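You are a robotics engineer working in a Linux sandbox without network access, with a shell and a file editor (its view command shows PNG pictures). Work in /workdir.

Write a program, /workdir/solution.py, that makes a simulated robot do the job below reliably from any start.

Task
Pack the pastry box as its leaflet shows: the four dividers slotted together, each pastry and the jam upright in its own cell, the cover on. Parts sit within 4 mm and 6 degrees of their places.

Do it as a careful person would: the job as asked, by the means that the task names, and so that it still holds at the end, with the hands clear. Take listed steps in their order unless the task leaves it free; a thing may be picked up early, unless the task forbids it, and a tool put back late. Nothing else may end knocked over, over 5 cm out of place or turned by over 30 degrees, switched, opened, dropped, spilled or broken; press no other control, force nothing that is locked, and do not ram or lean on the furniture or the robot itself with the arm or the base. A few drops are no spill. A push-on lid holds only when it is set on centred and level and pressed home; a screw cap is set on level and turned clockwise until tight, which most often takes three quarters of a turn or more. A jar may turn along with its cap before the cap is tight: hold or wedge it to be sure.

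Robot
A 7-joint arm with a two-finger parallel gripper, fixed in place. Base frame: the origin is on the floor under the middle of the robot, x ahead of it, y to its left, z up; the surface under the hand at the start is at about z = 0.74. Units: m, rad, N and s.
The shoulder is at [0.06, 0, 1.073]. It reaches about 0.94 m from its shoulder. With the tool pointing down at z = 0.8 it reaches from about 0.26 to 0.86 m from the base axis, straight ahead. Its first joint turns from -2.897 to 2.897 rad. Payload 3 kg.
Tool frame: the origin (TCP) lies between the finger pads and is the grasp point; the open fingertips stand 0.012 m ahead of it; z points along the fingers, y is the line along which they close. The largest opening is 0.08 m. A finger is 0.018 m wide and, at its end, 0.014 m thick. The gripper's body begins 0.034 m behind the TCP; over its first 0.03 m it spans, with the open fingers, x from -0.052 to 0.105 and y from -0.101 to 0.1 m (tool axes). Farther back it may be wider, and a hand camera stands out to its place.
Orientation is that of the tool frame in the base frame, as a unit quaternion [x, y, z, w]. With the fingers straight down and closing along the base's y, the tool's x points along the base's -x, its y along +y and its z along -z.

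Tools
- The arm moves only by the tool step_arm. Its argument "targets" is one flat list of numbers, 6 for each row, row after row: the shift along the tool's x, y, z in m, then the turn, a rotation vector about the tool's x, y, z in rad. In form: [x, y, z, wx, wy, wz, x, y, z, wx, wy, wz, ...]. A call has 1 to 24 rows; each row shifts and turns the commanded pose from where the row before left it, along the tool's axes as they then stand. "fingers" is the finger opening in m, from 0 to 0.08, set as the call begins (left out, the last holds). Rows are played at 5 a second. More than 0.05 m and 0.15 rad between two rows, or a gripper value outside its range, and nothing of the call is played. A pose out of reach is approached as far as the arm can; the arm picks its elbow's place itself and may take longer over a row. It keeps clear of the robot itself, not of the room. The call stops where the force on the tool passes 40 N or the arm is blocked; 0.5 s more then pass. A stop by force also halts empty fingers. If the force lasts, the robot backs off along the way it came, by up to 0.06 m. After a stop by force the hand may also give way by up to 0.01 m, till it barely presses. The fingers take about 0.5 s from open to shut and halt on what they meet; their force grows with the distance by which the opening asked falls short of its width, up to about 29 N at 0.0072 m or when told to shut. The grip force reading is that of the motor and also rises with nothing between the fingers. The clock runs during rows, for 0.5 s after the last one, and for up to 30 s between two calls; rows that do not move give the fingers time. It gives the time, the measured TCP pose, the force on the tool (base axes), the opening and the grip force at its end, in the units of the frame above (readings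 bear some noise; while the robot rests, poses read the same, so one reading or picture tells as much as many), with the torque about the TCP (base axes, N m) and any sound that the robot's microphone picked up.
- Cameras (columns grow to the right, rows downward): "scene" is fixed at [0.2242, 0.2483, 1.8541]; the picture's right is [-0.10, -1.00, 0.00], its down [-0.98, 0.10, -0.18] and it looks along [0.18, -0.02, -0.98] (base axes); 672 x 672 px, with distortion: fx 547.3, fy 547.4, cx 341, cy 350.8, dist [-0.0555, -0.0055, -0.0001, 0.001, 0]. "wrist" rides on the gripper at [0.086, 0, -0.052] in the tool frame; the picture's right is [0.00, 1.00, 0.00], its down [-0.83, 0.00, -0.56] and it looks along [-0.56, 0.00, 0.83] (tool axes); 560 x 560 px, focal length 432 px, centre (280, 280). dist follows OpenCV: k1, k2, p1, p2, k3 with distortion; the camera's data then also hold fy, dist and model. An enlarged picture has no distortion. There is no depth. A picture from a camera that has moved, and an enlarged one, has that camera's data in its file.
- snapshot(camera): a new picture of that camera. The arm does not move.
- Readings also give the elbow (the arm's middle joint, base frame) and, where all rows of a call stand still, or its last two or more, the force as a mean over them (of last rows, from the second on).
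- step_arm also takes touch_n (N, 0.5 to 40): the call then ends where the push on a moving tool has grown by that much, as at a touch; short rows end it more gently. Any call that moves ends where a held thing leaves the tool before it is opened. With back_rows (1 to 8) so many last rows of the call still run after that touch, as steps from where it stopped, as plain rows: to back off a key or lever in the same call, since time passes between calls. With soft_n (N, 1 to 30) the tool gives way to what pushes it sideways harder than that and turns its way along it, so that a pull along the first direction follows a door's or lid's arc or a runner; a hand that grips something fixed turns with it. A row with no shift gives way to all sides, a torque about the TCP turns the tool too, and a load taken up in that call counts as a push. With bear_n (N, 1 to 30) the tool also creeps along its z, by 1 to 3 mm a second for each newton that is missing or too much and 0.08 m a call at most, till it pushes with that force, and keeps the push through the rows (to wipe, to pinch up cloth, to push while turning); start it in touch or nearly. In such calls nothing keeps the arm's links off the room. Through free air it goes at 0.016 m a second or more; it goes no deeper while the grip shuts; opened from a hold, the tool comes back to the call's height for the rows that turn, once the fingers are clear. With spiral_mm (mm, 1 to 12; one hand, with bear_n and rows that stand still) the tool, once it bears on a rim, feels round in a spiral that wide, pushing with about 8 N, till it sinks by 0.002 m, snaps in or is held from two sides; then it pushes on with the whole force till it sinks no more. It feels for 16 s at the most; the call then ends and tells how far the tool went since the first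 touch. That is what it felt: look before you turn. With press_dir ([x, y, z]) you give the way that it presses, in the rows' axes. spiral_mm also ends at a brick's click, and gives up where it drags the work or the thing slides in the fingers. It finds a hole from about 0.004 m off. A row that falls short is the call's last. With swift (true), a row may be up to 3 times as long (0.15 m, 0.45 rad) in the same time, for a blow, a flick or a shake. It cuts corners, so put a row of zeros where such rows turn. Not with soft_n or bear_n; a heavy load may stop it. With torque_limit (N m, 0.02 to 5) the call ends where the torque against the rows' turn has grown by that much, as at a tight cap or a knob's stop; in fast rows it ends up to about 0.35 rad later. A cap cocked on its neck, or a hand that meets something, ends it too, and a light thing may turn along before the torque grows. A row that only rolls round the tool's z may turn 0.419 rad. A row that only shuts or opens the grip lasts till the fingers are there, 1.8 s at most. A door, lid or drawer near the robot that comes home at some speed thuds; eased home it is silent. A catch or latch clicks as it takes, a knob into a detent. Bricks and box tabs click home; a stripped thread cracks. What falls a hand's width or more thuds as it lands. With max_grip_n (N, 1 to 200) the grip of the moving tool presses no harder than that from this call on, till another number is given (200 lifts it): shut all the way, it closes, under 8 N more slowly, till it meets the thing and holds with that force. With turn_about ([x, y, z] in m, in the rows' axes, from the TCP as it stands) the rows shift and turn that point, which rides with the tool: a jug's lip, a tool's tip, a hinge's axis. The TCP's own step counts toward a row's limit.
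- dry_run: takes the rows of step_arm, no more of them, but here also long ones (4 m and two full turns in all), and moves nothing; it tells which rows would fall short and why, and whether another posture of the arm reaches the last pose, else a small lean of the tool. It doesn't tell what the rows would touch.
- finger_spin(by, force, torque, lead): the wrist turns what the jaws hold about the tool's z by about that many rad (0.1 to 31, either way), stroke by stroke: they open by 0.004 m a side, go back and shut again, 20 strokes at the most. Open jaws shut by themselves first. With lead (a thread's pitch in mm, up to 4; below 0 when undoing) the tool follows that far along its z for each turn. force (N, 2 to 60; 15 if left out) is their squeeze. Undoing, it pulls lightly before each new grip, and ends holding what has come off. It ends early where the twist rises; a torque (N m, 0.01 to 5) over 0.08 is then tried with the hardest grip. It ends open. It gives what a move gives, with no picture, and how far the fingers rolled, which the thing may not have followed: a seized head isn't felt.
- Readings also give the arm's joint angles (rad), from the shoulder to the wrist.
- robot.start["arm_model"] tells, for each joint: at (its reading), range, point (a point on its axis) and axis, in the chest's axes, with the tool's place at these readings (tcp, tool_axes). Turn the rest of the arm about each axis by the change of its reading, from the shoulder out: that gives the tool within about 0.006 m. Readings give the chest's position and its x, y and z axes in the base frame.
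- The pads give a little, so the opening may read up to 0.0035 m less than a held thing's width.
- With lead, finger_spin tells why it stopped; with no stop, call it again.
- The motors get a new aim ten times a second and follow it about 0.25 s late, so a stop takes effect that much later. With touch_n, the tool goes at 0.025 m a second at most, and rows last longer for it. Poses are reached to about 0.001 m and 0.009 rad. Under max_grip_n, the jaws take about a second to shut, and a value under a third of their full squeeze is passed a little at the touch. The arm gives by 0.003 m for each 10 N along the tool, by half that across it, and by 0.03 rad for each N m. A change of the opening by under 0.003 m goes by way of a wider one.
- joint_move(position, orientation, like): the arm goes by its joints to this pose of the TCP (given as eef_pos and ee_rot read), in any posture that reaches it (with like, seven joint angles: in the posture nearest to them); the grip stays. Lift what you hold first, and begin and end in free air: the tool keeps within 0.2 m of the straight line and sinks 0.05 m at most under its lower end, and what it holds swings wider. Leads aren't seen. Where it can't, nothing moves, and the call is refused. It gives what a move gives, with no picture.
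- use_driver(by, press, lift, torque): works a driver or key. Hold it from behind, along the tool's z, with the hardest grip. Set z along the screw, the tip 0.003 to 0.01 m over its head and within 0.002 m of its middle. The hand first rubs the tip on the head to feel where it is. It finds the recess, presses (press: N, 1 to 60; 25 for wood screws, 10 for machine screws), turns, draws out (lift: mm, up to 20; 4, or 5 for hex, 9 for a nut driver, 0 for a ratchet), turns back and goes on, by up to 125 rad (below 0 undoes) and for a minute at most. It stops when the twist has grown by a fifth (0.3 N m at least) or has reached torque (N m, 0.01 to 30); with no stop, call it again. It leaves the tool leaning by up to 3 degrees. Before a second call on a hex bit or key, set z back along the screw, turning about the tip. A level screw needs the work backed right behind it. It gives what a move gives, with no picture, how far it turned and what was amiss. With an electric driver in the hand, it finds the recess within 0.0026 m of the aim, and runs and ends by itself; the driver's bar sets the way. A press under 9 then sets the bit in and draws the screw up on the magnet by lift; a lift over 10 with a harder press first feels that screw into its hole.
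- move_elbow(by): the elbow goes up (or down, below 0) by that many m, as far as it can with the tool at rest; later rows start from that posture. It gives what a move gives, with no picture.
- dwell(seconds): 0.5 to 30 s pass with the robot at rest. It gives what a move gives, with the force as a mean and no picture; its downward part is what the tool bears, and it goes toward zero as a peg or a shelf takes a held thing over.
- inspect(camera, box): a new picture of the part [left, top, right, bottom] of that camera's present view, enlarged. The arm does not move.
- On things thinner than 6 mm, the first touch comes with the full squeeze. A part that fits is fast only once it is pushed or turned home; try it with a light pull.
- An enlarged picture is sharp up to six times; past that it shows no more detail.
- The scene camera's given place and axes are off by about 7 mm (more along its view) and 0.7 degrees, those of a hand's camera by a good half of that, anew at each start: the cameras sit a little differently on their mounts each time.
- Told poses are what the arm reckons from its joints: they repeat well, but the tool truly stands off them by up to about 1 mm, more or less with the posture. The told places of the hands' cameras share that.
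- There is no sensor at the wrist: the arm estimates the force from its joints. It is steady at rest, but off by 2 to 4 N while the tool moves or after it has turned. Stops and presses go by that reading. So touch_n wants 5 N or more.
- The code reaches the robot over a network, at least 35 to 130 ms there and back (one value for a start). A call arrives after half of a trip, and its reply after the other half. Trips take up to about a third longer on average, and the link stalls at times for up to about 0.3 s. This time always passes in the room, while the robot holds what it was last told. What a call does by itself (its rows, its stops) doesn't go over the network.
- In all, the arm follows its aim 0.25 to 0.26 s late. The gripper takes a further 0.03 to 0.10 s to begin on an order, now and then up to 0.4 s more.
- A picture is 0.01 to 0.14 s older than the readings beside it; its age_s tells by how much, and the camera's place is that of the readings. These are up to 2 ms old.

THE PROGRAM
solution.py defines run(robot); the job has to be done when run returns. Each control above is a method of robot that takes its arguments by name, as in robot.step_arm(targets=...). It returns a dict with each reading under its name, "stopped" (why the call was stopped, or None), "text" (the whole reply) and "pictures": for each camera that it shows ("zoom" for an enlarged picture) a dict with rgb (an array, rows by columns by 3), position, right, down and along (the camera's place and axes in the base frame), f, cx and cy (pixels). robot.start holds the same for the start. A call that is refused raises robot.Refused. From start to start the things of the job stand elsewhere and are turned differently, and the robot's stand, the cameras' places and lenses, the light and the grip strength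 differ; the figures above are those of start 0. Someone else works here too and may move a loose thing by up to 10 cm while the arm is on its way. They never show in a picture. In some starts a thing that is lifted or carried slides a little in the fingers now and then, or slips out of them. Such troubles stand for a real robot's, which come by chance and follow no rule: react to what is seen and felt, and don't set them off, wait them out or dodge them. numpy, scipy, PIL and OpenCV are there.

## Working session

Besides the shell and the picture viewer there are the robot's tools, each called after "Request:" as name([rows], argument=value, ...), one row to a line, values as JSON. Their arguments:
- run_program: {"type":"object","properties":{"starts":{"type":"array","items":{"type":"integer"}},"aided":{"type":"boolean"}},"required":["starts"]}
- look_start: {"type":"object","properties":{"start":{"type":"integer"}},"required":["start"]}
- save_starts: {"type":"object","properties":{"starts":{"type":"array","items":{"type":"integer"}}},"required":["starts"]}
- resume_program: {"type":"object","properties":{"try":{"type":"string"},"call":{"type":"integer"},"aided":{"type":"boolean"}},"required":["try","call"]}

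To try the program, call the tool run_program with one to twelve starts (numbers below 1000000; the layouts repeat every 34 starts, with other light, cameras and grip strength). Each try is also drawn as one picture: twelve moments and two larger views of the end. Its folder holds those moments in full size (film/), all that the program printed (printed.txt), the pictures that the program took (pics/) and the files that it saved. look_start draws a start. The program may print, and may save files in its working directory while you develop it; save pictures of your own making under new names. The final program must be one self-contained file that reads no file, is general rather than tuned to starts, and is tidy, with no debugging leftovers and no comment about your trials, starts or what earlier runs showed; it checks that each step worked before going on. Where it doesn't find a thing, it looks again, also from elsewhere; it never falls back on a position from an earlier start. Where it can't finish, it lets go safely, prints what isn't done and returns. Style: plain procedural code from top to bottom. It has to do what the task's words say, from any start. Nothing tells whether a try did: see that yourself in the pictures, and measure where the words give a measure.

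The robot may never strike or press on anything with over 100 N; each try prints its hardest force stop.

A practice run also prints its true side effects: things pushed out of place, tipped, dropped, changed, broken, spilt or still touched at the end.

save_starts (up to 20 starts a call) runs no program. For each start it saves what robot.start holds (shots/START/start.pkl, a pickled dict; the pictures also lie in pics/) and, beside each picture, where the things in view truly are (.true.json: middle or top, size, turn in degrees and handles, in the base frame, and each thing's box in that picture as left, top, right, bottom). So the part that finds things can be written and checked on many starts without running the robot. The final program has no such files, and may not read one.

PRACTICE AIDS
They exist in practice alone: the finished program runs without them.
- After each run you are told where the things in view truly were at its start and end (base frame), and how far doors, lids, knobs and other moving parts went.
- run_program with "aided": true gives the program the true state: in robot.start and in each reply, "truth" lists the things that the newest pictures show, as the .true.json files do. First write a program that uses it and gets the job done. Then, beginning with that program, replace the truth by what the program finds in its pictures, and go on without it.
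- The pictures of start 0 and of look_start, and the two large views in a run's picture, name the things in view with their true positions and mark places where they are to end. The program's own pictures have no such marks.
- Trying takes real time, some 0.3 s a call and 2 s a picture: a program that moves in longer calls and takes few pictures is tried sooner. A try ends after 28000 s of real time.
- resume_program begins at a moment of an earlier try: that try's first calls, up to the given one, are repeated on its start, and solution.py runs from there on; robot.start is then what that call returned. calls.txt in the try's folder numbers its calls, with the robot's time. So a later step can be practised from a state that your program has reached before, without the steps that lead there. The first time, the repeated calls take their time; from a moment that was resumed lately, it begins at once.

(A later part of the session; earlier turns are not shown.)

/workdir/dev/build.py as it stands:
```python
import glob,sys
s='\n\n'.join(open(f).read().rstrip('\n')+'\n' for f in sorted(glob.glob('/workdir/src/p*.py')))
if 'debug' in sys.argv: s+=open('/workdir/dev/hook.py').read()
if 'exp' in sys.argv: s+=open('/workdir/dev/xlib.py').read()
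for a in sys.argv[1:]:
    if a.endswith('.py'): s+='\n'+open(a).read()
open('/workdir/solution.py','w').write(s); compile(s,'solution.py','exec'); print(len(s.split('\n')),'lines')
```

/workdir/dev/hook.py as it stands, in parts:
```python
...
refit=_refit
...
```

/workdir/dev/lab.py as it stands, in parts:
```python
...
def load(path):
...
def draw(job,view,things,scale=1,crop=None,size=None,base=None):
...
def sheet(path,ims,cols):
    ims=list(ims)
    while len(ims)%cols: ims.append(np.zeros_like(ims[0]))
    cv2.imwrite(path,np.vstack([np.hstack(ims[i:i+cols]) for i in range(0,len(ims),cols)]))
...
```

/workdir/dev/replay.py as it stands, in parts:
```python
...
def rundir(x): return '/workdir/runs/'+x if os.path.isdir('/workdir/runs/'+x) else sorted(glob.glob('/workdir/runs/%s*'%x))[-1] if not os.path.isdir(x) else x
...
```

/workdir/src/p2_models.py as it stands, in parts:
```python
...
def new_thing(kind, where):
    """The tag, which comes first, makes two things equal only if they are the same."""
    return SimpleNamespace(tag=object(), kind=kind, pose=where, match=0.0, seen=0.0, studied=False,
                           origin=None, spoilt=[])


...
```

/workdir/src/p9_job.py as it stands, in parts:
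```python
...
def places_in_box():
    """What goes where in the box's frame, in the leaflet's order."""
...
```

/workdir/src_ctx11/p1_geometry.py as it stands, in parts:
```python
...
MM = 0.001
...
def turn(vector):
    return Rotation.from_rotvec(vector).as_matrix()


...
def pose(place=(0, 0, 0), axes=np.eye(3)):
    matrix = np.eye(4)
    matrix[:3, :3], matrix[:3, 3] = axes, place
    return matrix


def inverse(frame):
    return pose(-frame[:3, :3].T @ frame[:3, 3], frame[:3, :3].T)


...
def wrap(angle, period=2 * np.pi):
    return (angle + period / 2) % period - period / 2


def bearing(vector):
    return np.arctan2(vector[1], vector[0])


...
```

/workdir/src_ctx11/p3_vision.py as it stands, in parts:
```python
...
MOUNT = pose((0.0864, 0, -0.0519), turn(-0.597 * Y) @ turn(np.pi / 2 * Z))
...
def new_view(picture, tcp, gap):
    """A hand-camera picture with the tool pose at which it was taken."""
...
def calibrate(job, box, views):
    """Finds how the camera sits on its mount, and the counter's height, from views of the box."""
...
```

```bash
cd /workdir && cp -r src src_ctx12 && python dev/build.py && cat dev/x6.py dev/sum.py && cat dev/replay.py dev/lab.py | head -120
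```

```text
2098 lines
import re
_S=SimpleNamespace(rng=np.random.default_rng(int(re.search(r'start(\d+)',os.getcwd()).group(1))+1000),done=set(),n=0)
def hover_over(job,aim,f=hover_over):
    thing=job.held; rng=_S.rng
    k=sum(occupant(job,p) is not None for p in job.places)
    if not thing or thing.kind not in PASTRIES or k in _S.done: return f(job,aim)
    _S.done.add(k)
    if _S.n>=3 or rng.random()>.42: return f(job,aim)
    _S.n+=1; box=known(job,'box'); found=None
    if rng.random()<.5:
        spots=[s for s in free_spots(job,thing) if .46<np.hypot(s[0,3]-.06,s[1,3])<.7 and cv2.pointPolygonTest(cv2.convexHull(np.float32([o.pose[:2,3] for o in job.things])),tuple(s[:2,3]),True)>.05]
        for pitch,up,spot,spin in itertools.product((75,62,50),(.05,.06,.07),spots[:3],rng.permutation([2.4,2.7,3.0,3.3,2.0])):
            tool=pose(spot[:3,3]+up*Z,downward(bearing(spot[:3,3]-SHOULDER)+spin)@turn(np.radians(pitch)*Y)@turn(rng.uniform(-.15,.15)*X))
            if strain(tool)<.5 and room_for_hand(job,tool,.06,[thing])>.004: found=tool; break
    if found is not None:
        travel(job,shifted(found,.05*Z)); move(job,[found],touch_n=8); _say('SABOTAGE tilt',thing.kind)
        if job.held: job.held=None; set_fingers(job,.07); lose(job,thing)
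        move(job,[shifted(job.tool,.08*Z)])
    else:
        lay=laying(job,thing,holding(job),aim())
        if not lay: return f(job,aim)
        goal=raised(job,shifted(lay.tool,(box.pose[:3,3]-lay.end[:3,3])*(1,1,0)*rng.random()+rng.uniform(-.03,.03,3)*(1,1,0)))
        way=unit((goal-job.tool)[:3,3]*(1,1,0)); travel(job,shifted(goal,-.06*way)); _say('SABOTAGE drop',thing.kind)
        if job.held:
            job.held=None; move(job,[shifted(goal,-.03*way)],0); move(job,[shifted(goal,.02*way)],fingers=.07); set_fingers(job,.07); thing.pose=shifted(thing.pose,.06*way); lose(job,thing)
    return None
import sys,glob,re,pickle,numpy as np
exec(open('/workdir/dev/lab.py').read())
W=int(os.environ.get('W',125)); N=int(os.environ.get('N',14))
def final(d):
    try: L=pickle.load(open(d+'/calls.pkl','rb'))
    except Exception: return ''
    return ''
for d in sorted(sum([glob.glob('/workdir/runs/%s*'%a) for a in sys.argv[1:]],[])):
    if not os.path.exists(d+'/debug.txt'): continue
    T=open(d+'/debug.txt').read().split('\n'); out=[]; fills=0
    for l in T:
        s=re.sub(r'\s+',' ',l).strip(); b=s.split(' ',2)[-1]
        if b.startswith('fill'): fills+=1; continue
        e=re.search(r'err\[(\S+) (\S+) (\S+)\]',b); big=e and max(abs(float(x)) for x in e.groups())>3
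        m=re.search(r'misfit (\S+)',b)
        if (b.startswith(('TRUE','OUT','SOUND','TIGHT','lose','put_away','Trace','File','= side_step False','= stand_up','set_down','TRUTH','WAYOUT')) or 'Error' in l or (b.startswith('STOP') and 'changed by as much' not in b) or 'CHANGED' in b or 'PARK' in b or 'TUMBLED' in b or 'SLID' in b
            or b.startswith(('= pick_up False','= grasp False','SABOTAGE','nudge','= lower False','= ease_in False')) or (b.startswith('found') and big and not b.startswith(('found leaf','found pan'))) or (m and .7<float(m.group(1))<5) or (b.startswith('= check_laid') and big)
            or (b.startswith('= get_bearings') and "['long divider', 'short divider']" not in b) or (b.startswith('= find_missing') and not b.startswith('= find_missing []'))):
            line=s.split(' ')[0]+' '+b[:W]
            if not out or out[-1].split(' ',1)[1]!=line.split(' ',1)[1]: out.append(line)
    print('==',os.path.basename(d),'fills',fills,T[-2][-16:],open(d+'/printed.txt').read().strip()[:60].replace('\n',' '))
    for l in out[:N]: print('  ',l)
    if len(out)>N: print('   ... %d more'%(len(out)-N))
# usage: exec after lab.py; replay(run_dir, stop_at_call) -> job at that call (raises Stop inside)
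class Stop(BaseException): pass
class Fake:
    replay=1
    class Refused(Exception): pass
    def __init__(s,d,stop=10**9):
        s.L=pickle.load(open(d+'/calls.pkl','rb')); s.i=0; s.stop=stop; s.start=s.full(s.L[0][2])
    def full(s,r):
        r=dict(r); r['pictures']={k:dict(p,rgb=cv2.imdecode(p['rgb'],1)) for k,p in r.get('pictures',{}).items()}; return r
    def __getattr__(s,name):
        def call(**k):
            s.i+=1
            if s.i>s.stop or s.i>=len(s.L): raise Stop()
            n,k0,r=s.L[s.i]
            if n!=name: print('DIVERGED at',s.i,n,name); raise Stop()
            return s.full(r)
        return call
def rundir(x): return '/workdir/runs/'+x if os.path.isdir('/workdir/runs/'+x) else sorted(glob.glob('/workdir/runs/%s*'%x))[-1] if not os.path.isdir(x) else x
def views_of(d):
    """dict call number -> view (with rgb, truth)"""
    L=pickle.load(open(rundir(d)+'/calls.pkl','rb')); V={}; last=L[0][2]
    for i,(n,k,r) in enumerate(L):
        if 'eef_pos' in r: last=r
        if n=='snapshot' and 'wrist' in r['pictures']:
            p=dict(r['pictures']['wrist']); p['rgb']=cv2.imdecode(p['rgb'],1)
            v=new_view(p,last['eef_pos'],last['finger_gap']); v.rgb=p['rgb']; v.truth=r.get('truth'); v.n=i; V[i]=v
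    return V
def job_of(d,V=None):
    """job calibrated from the run's first views, using truth for the box's start"""
    V=V or views_of(d); first=[V[k] for k in sorted(V)[:13]]
    T=[]
    for v in first:
        for t in v.truth or []:
            if not any(t['name']==u['name'] and np.linalg.norm(np.array(t['centre'])-u['centre'])<.003 for u in T): T.append(t)
    T=true_things(T); box=[t for t in T if t.kind=='box'][0]
    job=SimpleNamespace(mount=MOUNT.copy(),things=[],doubt=.004,table=.74,mistakes=[],held=None,lost=[],neutral=np.median([v.usual for v in first[:5]],axis=0))
    b=new_thing('box',box.pose.copy()); job.q=calibrate(job,b,first); job.doubt=.001; job.box=b
    return job,V,T
import glob, pickle, sys, time, os
for _f in sorted(glob.glob('/workdir/src/p*.py')): exec(compile(open(_f).read(),_f,'exec'))
np.set_printoptions(precision=4,suppress=True,linewidth=200)
NAMES={'pastry box':'box','box cover':'cover','pastry pan':'pan','leaflet':'leaflet','long divider':'long divider','short divider':'short divider','mini chocolate roll':'chocolate roll','mini cinnamon swirl':'swirl','mini croissant':'croissant','mini brioche':'brioche','mini jam pot':'jam'}
def true_things(truth):
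    out=[]
    for t in truth:
        k=NAMES.get(t['name'])
        if not k: continue
        c=np.array(t['centre']); R=turn(np.radians(t['yaw'])*Z)
        if k in DIVIDERS:
            P=pose(c,R@turn(np.pi/2*X) if 45<t['tilt']<135 else R)
        elif k=='leaflet': P=pose([c[0],c[1],.74]-R[:,1]*.0965,R)@MODELS[k].rests[0]
        else: P=pose([c[0],c[1],t['foot_top_z'][0]],R)
        out.append(new_thing(k,P))
    S=sorted([t for t in out if t.kind=='short divider'],key=lambda t:np.hypot(t.pose[0,3]-.06,t.pose[1,3]))
    if len(S)==2 and abs(spread(S[0].pose,S[1].pose)-.03)<.003 and S[0].pose[2,3]<.7525:
        y=unit(S[1].pose[:3,3]-S[0].pose[:3,3]); a=bearing(S[0].pose[:3,0]); y2=level(a+np.pi/2)
        if y2@y<0: y2=-y2
        c=(S[0].pose[:3,3]+S[1].pose[:3,3])/2-.03*y2; c[2]=.74
        out.append(new_thing('rack',pose(c,np.c_[np.cross(y2,Z),y2,Z])))
    return out
def load(path):
    L=pickle.load(open(path,'rb')); V=[]; T=[]
    for l in L:
        for t in l['truth'] or []:
            if not any(t['name']==u['name'] and np.linalg.norm(np.array(t['centre'])-u['centre'])<.003 for u in T): T.append(t)
        if l['tag']=='scene' or l['pic']['position'][2]>1.35: continue
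        v=new_view(l['pic'],l['pose'][0],l['gap']); v.tag=l['tag']; v.rgb=l['pic']['rgb']; V.append(v)
    job=SimpleNamespace(mount=MOUNT.copy(),things=[],doubt=.004,table=.74,mistakes=[],neutral=np.median([v.usual[1] for v in V if v.tag=='survey'] or [.17]))
    return job,V,true_things(T)
def calibrated(path):
    job,V,T=load(path); box=[t for t in T if t.kind=='box'][0]; b=new_thing('box',box.pose.copy())
    job.q=calibrate(job,b,[v for v in V if v.tag in('cal','survey')]); job.doubt=.001; job.table=b.pose[2,3]; job.box=b
    return job,V,T
def draw(job,view,things,scale=1,crop=None,size=None,base=None):
    im=(view.rgb if base is None else base)[:,:,::-1].copy(); o=np.zeros(2)
    if crop is not None:
        c=project(job,view,crop[0][None])[0]; r=crop[1]*view.f/np.linalg.norm(crop[0]-eye(job,view)[:3,3]); scale=size/(2*r); o=c-r
        im=cv2.warpAffine(im,np.array([[scale,0,-o[0]*scale],[0,scale,-o[1]*scale]]),(size,size),flags=cv2.INTER_CUBIC)
    elif scale!=1: im=cv2.warpAffine(im,np.array([[scale,0,0],[0,scale,0.]]),(int(560*scale),)*2,flags=cv2.INTER_LINEAR)
    for t in things:
        rows=visible_edges(job,t,view); ok=in_sight(job,view,rows[:,:3],t)
        for p in (project(job,view,rows[ok,:3])-o)*scale: cv2.circle(im,tuple(np.int32(p*8)),8,(255,255,0),-1,cv2.LINE_AA,3)
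    return im
def sheet(path,ims,cols):
    ims=list(ims)
    while len(ims)%cols: ims.append(np.zeros_like(ims[0]))
    cv2.imwrite(path,np.vstack([np.hstack(ims[i:i+cols]) for i in range(0,len(ims),cols)]))
def label(im,s):
    cv2.putText(im,s,(3,13),0,0.45,(255,255,255),1,cv2.LINE_AA); return im
def err(t,u):
    per=MODELS[t.kind].period
    return np.round(np.r_[(t.pose[:3,3]-u.pose[:3,3])*1000,np.degrees(wrap(bearing(t.pose[:3,0])-bearing(u.pose[:3,0]),per)) if per else 0],1)
exec(open('/workdir/dev/replay.py').read())
```

Request:
run_program(starts=[137,142,149,155])

```text
start 137: the program ran to its end; ended at 681 s after 363 calls; force stops 0; side effects: none; picture: runs/026_start137/film.png
truly, at the start (base frame, m): pastry box middle [0.435, 0.373, 0.752], turned -10.0 degrees; long divider middle [0.293, 0.576, 0.752], turned -45.0 degrees; short divider middle [0.336, 0.619, 0.752], turned -45.0 degrees; long divider middle [0.315, 0.598, 0.752], turned -45.0 degrees; short divider middle [0.357, 0.64, 0.752], turned -45.0 degrees; mini chocolate roll middle [0.284, 0.276, 0.755], turned 64.0 degrees; mini cinnamon swirl middle [0.827, 0.233, 0.755], turned -48.0 degrees; mini croissant middle [0.397, 0.14, 0.756], turned 51.0 degrees; mini brioche middle [0.709, 0.107, 0.761], turned -59.0 degrees; mini jam pot middle [0.663, 0.192, 0.762], turned 159.0 degrees; mini brioche middle [0.527, -0.016, 0.759], turned 131.0 degrees; mini croissant middle [0.559, 0.193, 0.757], turned -1.0 degrees; mini cinnamon swirl middle [0.675, -0.004, 0.755], turned -175.0 degrees; mini chocolate roll middle [0.578, -0.052, 0.755], turned -124.0 degrees; box cover middle [0.16, 0.505, 0.78], turned 85.0 degrees; pastry pan middle [0.617, 0.14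, 0.753], turned -45.0 degrees
truly, at the end (base frame, m): pastry box middle [0.434, 0.373, 0.752], turned -10.0 degrees; box cover middle [0.435, 0.374, 0.782], turned -9.0 degrees; leaflet middle [0.644, 0.581, 0.873], turned -40.0 degrees; pastry pan middle [0.617, 0.14, 0.753], turned -45.0 degrees
The box is packed.

start 142: the program ran to its end; ended at 1030 s after 506 calls; force stops 0; side effects: none; picture: runs/026_start142/film.png
truly, at the start (base frame, m): pastry box middle [0.391, 0.476, 0.752], turned 29.0 degrees; long divider middle [0.262, 0.678, 0.752], turned -45.0 degrees; short divider middle [0.301, 0.725, 0.752], turned -45.0 degrees; long divider middle [0.279, 0.704, 0.752], turned -45.0 degrees; short divider middle [0.322, 0.746, 0.752], turned -45.0 degrees; mini chocolate roll middle [0.477, 0.243, 0.757], turned -38.0 degrees; mini cinnamon swirl middle [0.554, 0.305, 0.756], turned 53.0 degrees; mini croissant middle [0.64, 0.292, 0.757], turned -12.0 degrees; mini brioche middle [0.355, 0.252, 0.759], turned 159.0 degrees; mini jam pot middle [0.725, 0.189, 0.761], turned -47.0 degrees; mini brioche middle [0.548, 0.051, 0.759], turned -109.0 degrees; mini croissant middle [0.437, 0.161, 0.756], turned 73.0 degrees; mini cinnamon swirl middle [0.699, 0.393, 0.755], turned -84.0 degrees; mini chocolate roll middle [0.603, 0.176, 0.757], turned -36.0 degrees; box cover middle [0.121, 0.594, 0.779], turned -148.0 degrees; pastry pan middle [0.581, 0.246, 0.753], turned -45.0 degrees
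truly, at the end (base frame, m): pastry box middle [0.409, 0.47, 0.752], turned 24.0 degrees; box cover middle [0.409, 0.471, 0.782], turned 25.0 degrees; leaflet middle [0.575, 0.719, 0.873], turned -55.0 degrees; pastry pan middle [0.581, 0.246, 0.753], turned -45.0 degrees
Not in place: chocolate roll

start 149: the program ran to its end; ended at 732 s after 412 calls; force stops 0; side effects: none; picture: runs/026_start149/film.png
truly, at the start (base frame, m): pastry box middle [0.52, 0.364, 0.752], turned -33.0 degrees; long divider middle [0.335, 0.576, 0.75], turned -46.0 degrees; short divider middle [0.407, 0.619, 0.752], turned -45.0 degrees; long divider middle [0.37, 0.613, 0.752], turned -45.0 degrees; short divider middle [0.428, 0.64, 0.752], turned -45.0 degrees; mini chocolate roll middle [0.646, 0.086, 0.757], turned -54.0 degrees; mini cinnamon swirl middle [0.323, 0.323, 0.755], turned 105.0 degrees; mini croissant middle [0.866, 0.251, 0.756], turned 133.0 degrees; mini brioche middle [0.519, 0.075, 0.759], turned 177.0 degrees; mini jam pot middle [0.788, 0.161, 0.762], turned -155.0 degrees; mini brioche middle [0.672, 0.155, 0.761], turned -51.0 degrees; mini croissant middle [0.458, 0.204, 0.756], turned -34.0 degrees; mini cinnamon swirl middle [0.914, 0.183, 0.755], turned 43.0 degrees; mini chocolate roll middle [0.726, 0.244, 0.757], turned 148.0 degrees; box cover middle [0.236, 0.499, 0.779], turned -59.0 degrees
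truly, at the end (base frame, m): pastry box middle [0.521, 0.364, 0.752], turned -33.0 degrees; box cover middle [0.52, 0.365, 0.782], turned -32.0 degrees; leaflet middle [0.719, 0.561, 0.873], turned -47.0 degrees; pastry pan middle [0.687, 0.14, 0.753], turned -45.0 degrees
The box is packed.

start 155: the program ran to its end; ended at 713 s after 390 calls; force stops 0; side effects: none; picture: runs/026_start155/film.png
truly, at the start (base frame, m): pastry box middle [0.553, 0.384, 0.752], turned -48.0 degrees; long divider middle [0.451, 0.598, 0.75], turned -44.0 degrees; short divider middle [0.513, 0.654, 0.752], turned -45.0 degrees; long divider middle [0.491, 0.633, 0.752], turned -45.0 degrees; short divider middle [0.534, 0.675, 0.752], turned -45.0 degrees; mini chocolate roll middle [0.468, 0.275, 0.755], turned 54.0 degrees; mini cinnamon swirl middle [0.671, 0.49, 0.755], turned -162.0 degrees; mini croissant middle [0.638, 0.094, 0.756], turned -32.0 degrees; mini brioche middle [0.735, -0.001, 0.759], turned 70.0 degrees; mini jam pot middle [0.81, 0.116, 0.762], turned 29.0 degrees; mini brioche middle [0.742, 0.349, 0.759], turned -180.0 degrees; mini croissant middle [0.715, 0.43, 0.756], turned -155.0 degrees; mini cinnamon swirl middle [0.808, 0.274, 0.756], turned -132.0 degrees; mini chocolate roll middle [0.874, 0.184, 0.757], turned 48.0 degrees; box cover middle [0.353, 0.527, 0.779], turned 125.0 degrees
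truly, at the end (base frame, m): pastry box middle [0.553, 0.385, 0.752], turned -48.0 degrees; box cover middle [0.552, 0.385, 0.782], turned -48.0 degrees; leaflet middle [0.86, 0.532, 0.873], turned -44.0 degrees; pastry pan middle [0.82, 0.17, 0.753], turned -44.0 degrees
The box is packed.
```

```bash
cd /workdir && ls runs/026_start142 && ls runs/026_start142/pics | wc -l && ls runs/026_start142/pics | tail -12 && sed -n 380,400p runs/026_start142/calls.txt | cut -c1-200; cat runs/026_start142/printed.txt
```

```text
calls.txt
film
film.png
pics
printed.txt
solution.py
274
527_wrist.json
527_wrist.png
531_wrist.json
531_wrist.png
535_wrist.json
535_wrist.png
537_wrist.json
537_wrist.png
546_wrist.json
546_wrist.png
557_wrist.json
557_wrist.png
380 744.3 s step_arm
381 745.7 s step_arm
382 747.3 s step_arm
383 747.4 s snapshot
384 748.8 s step_arm
385 751.8 s step_arm
386 751.9 s snapshot
387 757.4 s step_arm
388 759.8 s step_arm
389 759.8 s snapshot
390 773.1 s step_arm
391 778.5 s step_arm
392 780.9 s step_arm
393 781.0 s snapshot
394 794.6 s step_arm
395 794.6 s snapshot
396 796.0 s step_arm
397 797.2 s step_arm
398 801.2 s step_arm
399 807.1 s step_arm
400 807.9 s step_arm
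Not in place: chocolate roll
```

View /workdir/runs/026_start142/film.png

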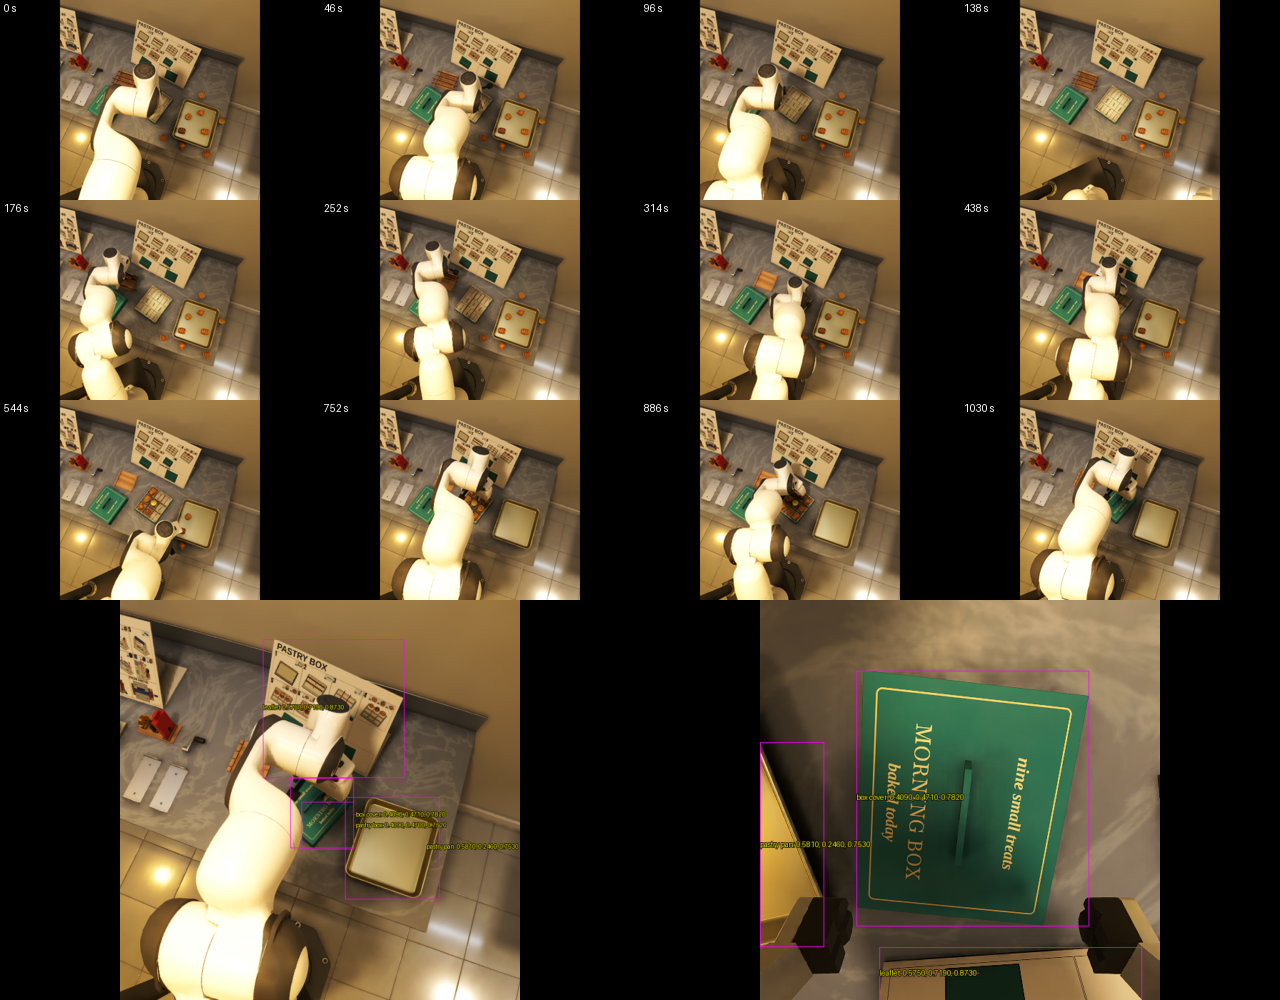

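```bash
cd /workdir && ls runs/026_start142/pics/*.png | sed 's/.*\///' | tr '\n' ' ' | sed 's/_wrist.png//g'; cat dev/mont.py; grep -n snapshot runs/026_start142/calls.txt | awk '{print $1}' | cut -d: -f2 | tr '\n' ' '
```

```text
000_scene.png 000 006 009 011 016 019 023 025 028 030 033 035 038 043 054 059 064 068 073 075 081 085 088 091 100 108 111 115 117 126 137 141 144 146 155 164 168 171 173 182 190 193 197 200 206 209 213 216 219 222 228 231 235 238 242 244 251 254 257 260 268 270 277 283 286 290 294 296 302 309 312 315 318 320 327 330 333 336 341 344 350 353 356 360 363 366 373 376 379 382 386 388 395 398 401 404 407 410 415 419 425 429 433 436 440 443 449 453 456 459 462 465 469 472 476 478 485 489 492 495 498 501 504 508 511 514 516 518 520 524 527 531 535 537 546 557 import sys, cv2, numpy as np
# usage: mont.py out cols size files...
out, cols, size = sys.argv[1], int(sys.argv[2]), int(sys.argv[3])
ims=[]
for f in sys.argv[4:]:
    im=cv2.imread(f)
    s=size/max(im.shape[:2])
    im=cv2.resize(im,None,fx=s,fy=s,interpolation=cv2.INTER_AREA if s<1 else cv2.INTER_CUBIC)
    c=np.zeros((size,size,3),np.uint8); c[:im.shape[0],:im.shape[1]]=im[:size,:size]
    cv2.putText(c,'/'.join(f.split('/')[-3:]).replace('pics/','').replace('.png',''),(4,14),0,0.45,(255,255,0),1)
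    ims.append(c)
while len(ims)%cols: ims.append(np.zeros_like(ims[0]))
cv2.imwrite(out,np.vstack([np.hstack(ims[i:i+cols]) for i in range(0,len(ims),cols)]))
5 7 9 13 15 18 20 22 24 26 28 30 34 41 45 49 53 57 59 63 66 69 71 79 86 89 92 94 102 112 115 118 120 128 136 139 142 144 152 159 162 166 168 174 177 180 183 186 188 194 197 200 203 207 209 215 218 221 224 231 233 239 245 248 251 255 257 263 269 272 275 278 280 286 289 292 295 299 302 308 311 314 317 320 323 329 332 335 338 342 344 350 353 356 359 362 365 369 373 379 383 386 389 393 395 401 405 408 411 414 417 420 423 427 429 435 439 442 445 448 451 454 457 460 463 465 467 469 473 476 479 483 485 494 505 
```

```bash
cd /workdir && F=""; for n in 373 376 379 382 386 388 395 398 401 404 407 410 415 419 425 429 433 436 440 443 449 453 456 459 462 465 469 472 476 478 485 489 492 495 498 501 504 508 511 514 516 518; do F="$F runs/026_start142/pics/${n}_wrist.png"; done; python dev/mont.py view/a.png 7 230 $F
```

```text
(no output)
```

View /workdir/view/a.png

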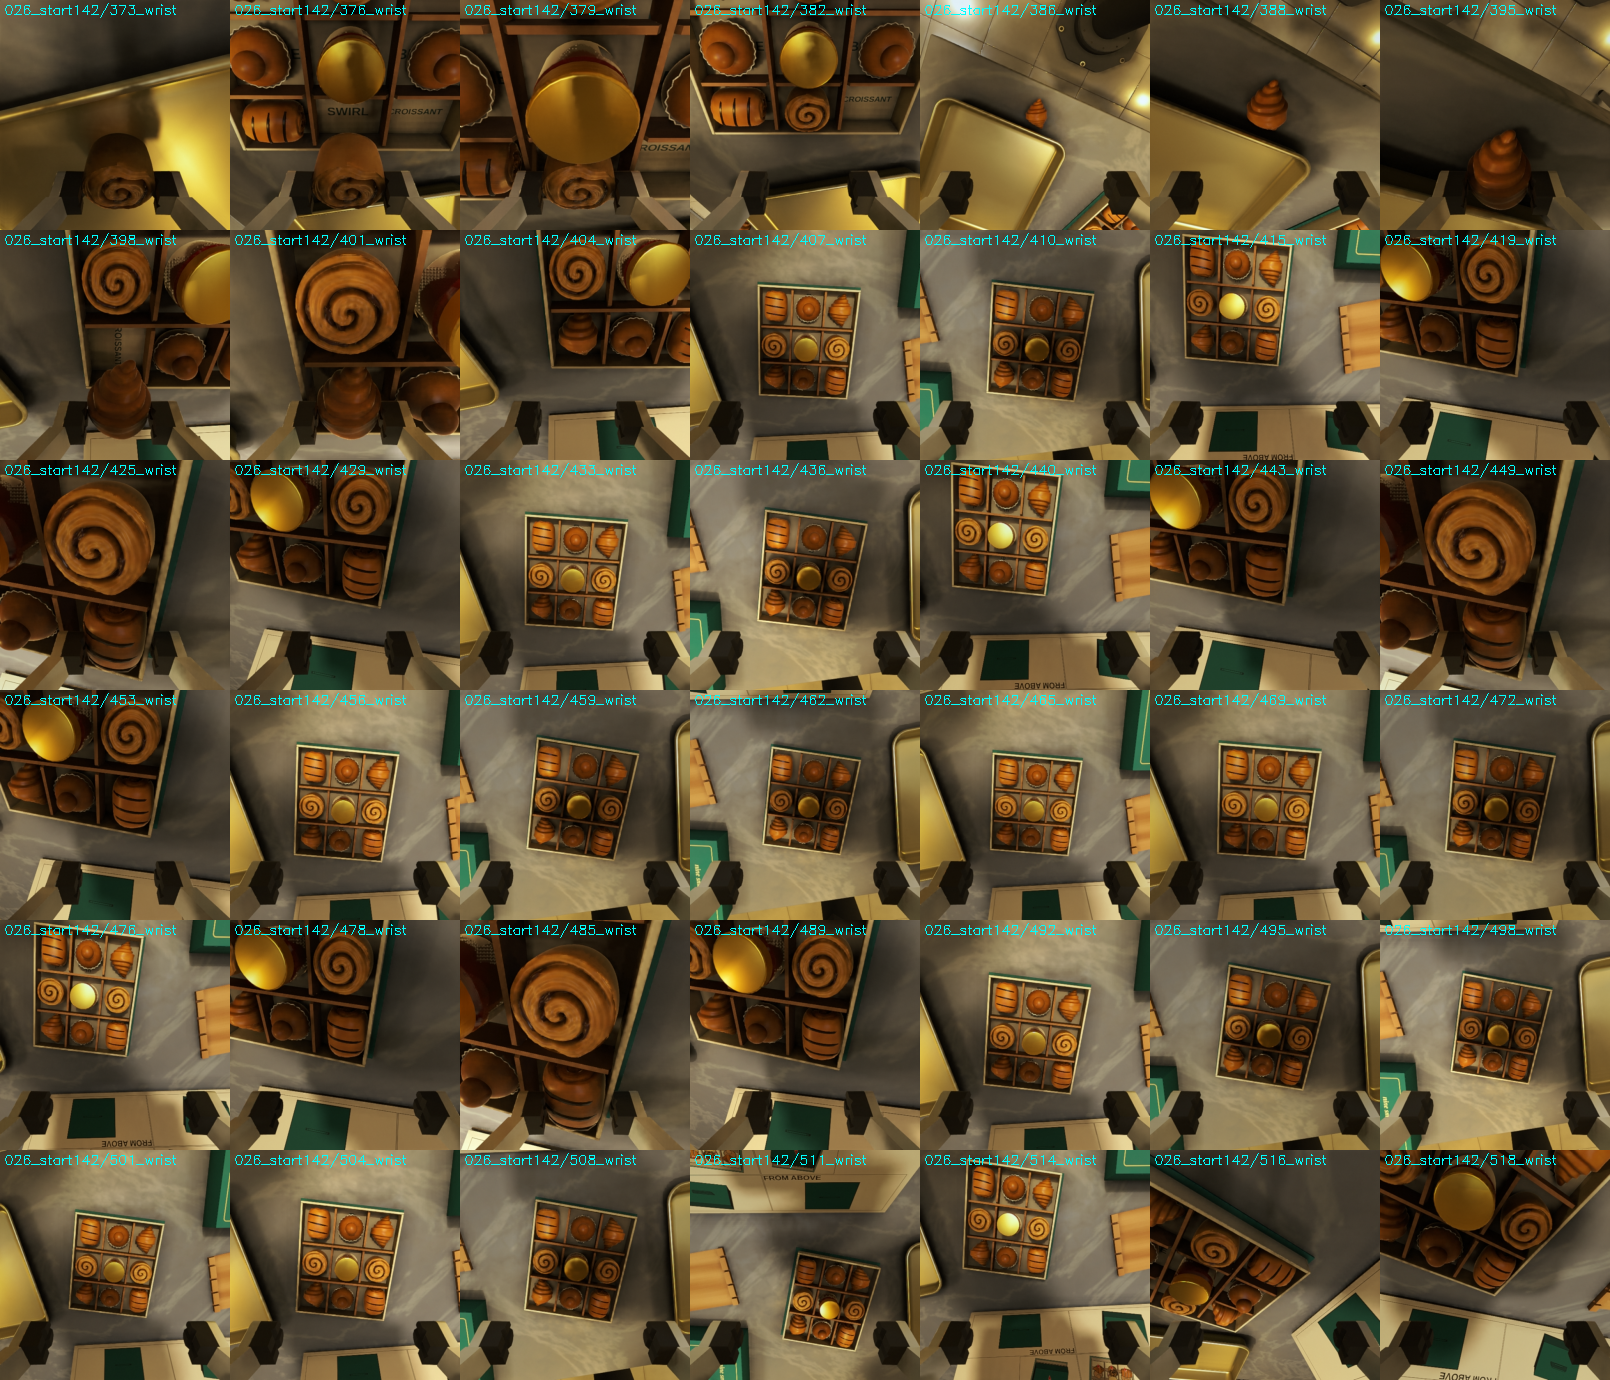

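```bash
cd /workdir && cat > solution.py <<'E'
def run(robot):
    r = robot.snapshot(camera="wrist")
    import numpy as np
    T = r["truth"]
    b = [t for t in T if t["name"] == "pastry box"][0]
    a = np.radians(b["yaw"]); R = np.array([[np.cos(a), np.sin(a)], [-np.sin(a), np.cos(a)]])
    for t in T:
        print(t["name"][:14], np.round(R @ (np.array(t["centre"][:2]) - b["centre"][:2]) * 1000, 1), t["centre"][2], t["yaw"] - b["yaw"], t["tilt"])
    print(b)
E
```

```text
(no output)
```

Request:
resume_program(try="runs/026_start142", call=365, aided=true)

```text
start 142: the program ran to its end; ended at 715 s after 1 calls; force stops 0; side effects: none; picture: runs/027_start142/film.png
truly, at the start (base frame, m): pastry box middle [0.391, 0.476, 0.752], turned 29.0 degrees; long divider middle [0.262, 0.678, 0.752], turned -45.0 degrees; short divider middle [0.301, 0.725, 0.752], turned -45.0 degrees; long divider middle [0.279, 0.704, 0.752], turned -45.0 degrees; short divider middle [0.322, 0.746, 0.752], turned -45.0 degrees; mini chocolate roll middle [0.477, 0.243, 0.757], turned -38.0 degrees; mini cinnamon swirl middle [0.554, 0.305, 0.756], turned 53.0 degrees; mini croissant middle [0.64, 0.292, 0.757], turned -12.0 degrees; mini brioche middle [0.355, 0.252, 0.759], turned 159.0 degrees; mini jam pot middle [0.725, 0.189, 0.761], turned -47.0 degrees; mini brioche middle [0.548, 0.051, 0.759], turned -109.0 degrees; mini croissant middle [0.437, 0.161, 0.756], turned 73.0 degrees; mini cinnamon swirl middle [0.699, 0.393, 0.755], turned -84.0 degrees; mini chocolate roll middle [0.603, 0.176, 0.757], turned -36.0 degrees; box cover middle [0.121, 0.594, 0.779], turned -148.0 degrees; pastry pan middle [0.581, 0.246, 0.753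], turned -45.0 degrees
truly, at the end (base frame, m): pastry box middle [0.391, 0.476, 0.752], turned 29.0 degrees; long divider middle [0.262, 0.678, 0.752], turned -45.0 degrees; short divider middle [0.301, 0.725, 0.752], turned -45.0 degrees; long divider middle [0.379, 0.5, 0.753], turned 29.0 degrees; short divider middle [0.322, 0.746, 0.752], turned -45.0 degrees; mini chocolate roll middle [0.475, 0.242, 0.757], turned -42.0 degrees; mini cinnamon swirl middle [0.554, 0.305, 0.756], turned 53.0 degrees; mini croissant middle [0.64, 0.293, 0.757], turned -13.0 degrees; mini brioche middle [0.355, 0.252, 0.759], turned 159.0 degrees; mini jam pot middle [0.391, 0.478, 0.764], turned 118.0 degrees; mini brioche middle [0.548, 0.051, 0.759], turned -109.0 degrees; mini croissant middle [0.44, 0.161, 0.756], turned 71.0 degrees; mini cinnamon swirl middle [0.699, 0.393, 0.755], turned -84.0 degrees; mini chocolate roll middle [0.606, 0.18, 0.757], turned -36.0 degrees; box cover middle [0.121, 0.594, 0.779], turned -148.0 degrees; leaflet middle [0.575, 0.719, 0.873], turned -55.0 degrees
pastry box [0. 0.] 0.752 0.0 0
long divider [-14.9 239.2] 0.752 -74.0 0
short divider [ 42.  261.4] 0.752 -74.0 180
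long divider [ 1.1 26.8] 0.753 0.0 0
short divider [ 70.5 269.6] 0.752 -74.0 180
mini chocolate [ -40.  -245.4] 0.757 -71.0 0
mini cinnamon  [  59.7 -228.6] 0.756 24.0 0
mini croissant [ 129.1 -280.8] 0.757 -42.0 0
mini brioche [-140.1 -178.5] 0.759 130.0 0
mini jam pot [1.  1.7] 0.764 89.0 0
mini brioche [ -68.7 -447.8] 0.759 -138.0 0
mini croissant [-109.9 -299.3] 0.756 42.0 0
mini cinnamon  [ 229.1 -221.9] 0.755 -113.0 0
mini chocolate [  44.5 -363.1] 0.757 -65.0 0
box cover [-178.9  234.1] 0.779 -177.0 0
leaflet [278.7 123.3] 0.873 -84.0 0
{'name': 'pastry box', 'centre': [0.391, 0.476, 0.752], 'size': [0.204, 0.174, 0.025], 'yaw': 29.0, 'tilt': 0, 'foot_top_z': [0.74, 0.765]}
```

```bash
cd /workdir && cat runs/026_start142/pics/407_wrist.json; cat > dev/t66.py <<'E'
exec(open('/workdir/dev/lab.py').read())
import json
def pic_views(d):
    V={}
    for f in sorted(glob.glob(rundir(d)+'/pics/*_wrist.png')):
        j=json.load(open(f[:-3]+'json')); j['rgb']=cv2.imread(f)[:,:,::-1]; j.setdefault('f',j.get('fx'))
        told=np.array([j[k] for k in('right','down','along')]).T
        R=told@MOUNT[:3,:3].T
        v=new_view(j,np.array(j['position'])-R@np.array([.0863,0,-.051]),.08); v.rgb=j['rgb']; V[int(os.path.basename(f)[:3])]=v
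    return V
if __name__=='__main__':
    V=pic_views('026_start142'); K=sorted(V)[1:14]
    job=SimpleNamespace(mount=MOUNT.copy(),things=[],doubt=.004,table=.74,held=None,lost=[],neutral=np.median([V[k].usual for k in K[:5]],axis=0))
    box=new_thing('box',pose((.391,.476,.74),turn(np.radians(29)*Z))); print(calibrate(job,box,[V[k] for k in K]),job.table); job.doubt=.001
    job.things=[box]; P=places_in_box()
    T=[new_thing(p.kind,box.pose@p.pose) for p in P[:-1]]; job.things+=T
    for ks in ([407,410],[415],[419],[433,436],[456,459],[469,472],[492,495],[504,508]):
        vs=[V[k] for k in ks]; refit(job,box,vs,14*MM); refit(job,box,vs,4*MM); out=[]
        for p,t in zip(P[4:],T[4:]):
            r=refit(job,t,vs,6*MM); l=inverse(box.pose@p.pose)@t.pose
            if t.kind in('chocolate roll','croissant'): out.append('%s[%.1f %.1f %.1f m%.2f]'%(t.kind[:3],l[0,3]*1e3,l[1,3]*1e3,np.degrees(wrap(bearing(l[:3,0]),np.pi)),t.match))
        print(ks,box.pose[:2,3],'%.1f'%np.degrees(bearing(box.pose[:3,0])),*out)
    sheet('view/a.png',[draw(job,V[k],[],crop=(T[6].pose[:3,3]+.02*Z,.06),size=300) for k in (277,283,286,290,294,296,407,410,415,419,425,429)],6)
E
python dev/t66.py
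```

```text
{"position": [0.3311, 0.4358, 1.0509], "right": [-0.5357, 0.8444, 0.0076], "down": [0.8199, 0.5178, 0.2442], "along": [0.2022, 0.1372, -0.9697], "f": 432.0, "cx": 280.0, "cy": 280.0, "age_s": 0.041}10 0.7394448250841644
[407, 410] [0.3921 0.4767] 29.3 cro[-0.1 -0.6 0.4 m0.79] cho[-0.2 4.1 -2.2 m0.87] cho[-1.3 -0.4 -1.1 m0.90] cro[-1.1 -0.6 0.2 m0.83]
[415] [0.392  0.4768] 29.3 cro[0.2 -0.7 1.3 m0.80] cho[-0.2 3.5 -2.3 m0.85] cho[-1.3 -1.0 -1.0 m0.89] cro[-0.9 -0.8 0.9 m0.82]
[419] [0.3921 0.4763] 29.2 cro[0.2 -0.7 1.3 m0.00] cho[-0.5 3.0 -4.6 m0.70] cho[-1.3 -1.0 -1.0 m0.00] cro[-0.9 -0.8 0.9 m0.71]
[433, 436] [0.3959 0.4735] 28.1 cro[-0.2 -0.3 0.4 m0.79] cho[-0.7 7.1 0.8 m0.81] cho[-1.2 0.2 -0.6 m0.90] cro[-0.7 0.6 1.0 m0.83]
[456, 459] [0.4022 0.4713] 26.6 cro[-0.1 -0.2 0.3 m0.79] cho[-1.4 6.9 2.9 m0.82] cho[-1.2 0.5 -0.8 m0.89] cro[-0.5 1.0 1.0 m0.80]
[469, 472] [0.4022 0.4713] 26.6 cro[-0.2 -0.0 0.4 m0.79] cho[-1.4 6.8 2.9 m0.81] cho[-1.3 0.4 -0.5 m0.89] cro[-0.6 1.0 1.3 m0.82]
[492, 495] [0.4102 0.4706] 24.3 cro[-0.1 -0.1 0.1 m0.80] cho[-2.2 6.7 3.9 m0.81] cho[-1.3 0.8 -0.5 m0.89] cro[-0.6 1.5 0.9 m0.82]
[504, 508] [0.4101 0.4704] 24.3 cro[-0.2 0.1 0.7 m0.79] cho[-2.2 6.7 3.8 m0.80] cho[-1.3 0.7 -0.9 m0.91] cro[-0.5 1.5 1.3 m0.81]
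```

View /workdir/view/a.png

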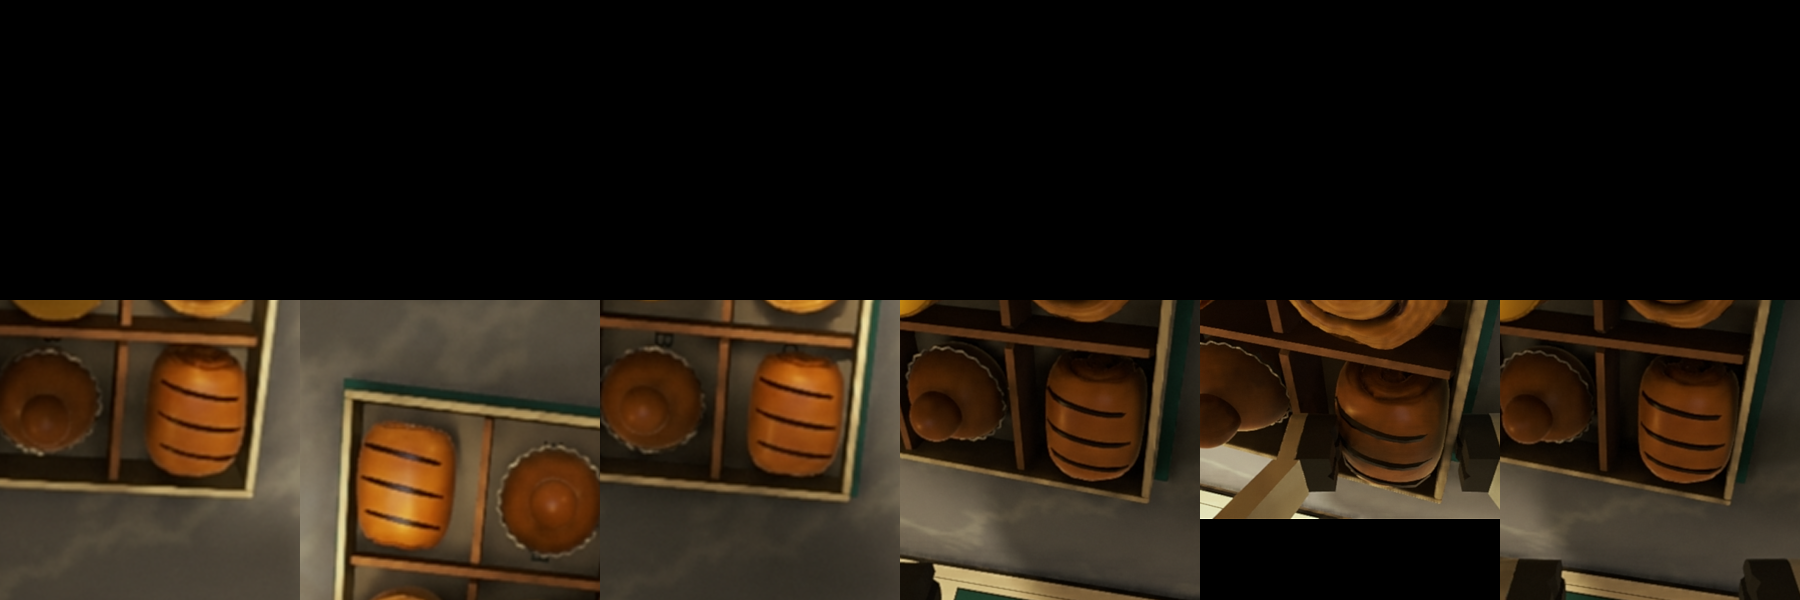

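```bash
cd /workdir && F=""; for n in 228 231 235 238 242 244 251 254 257 260 268 270 277 283 286 290; do F="$F runs/026_start142/pics/${n}_wrist.png"; done; python dev/mont.py view/a.png 6 280 $F
```

```text
(no output)
```

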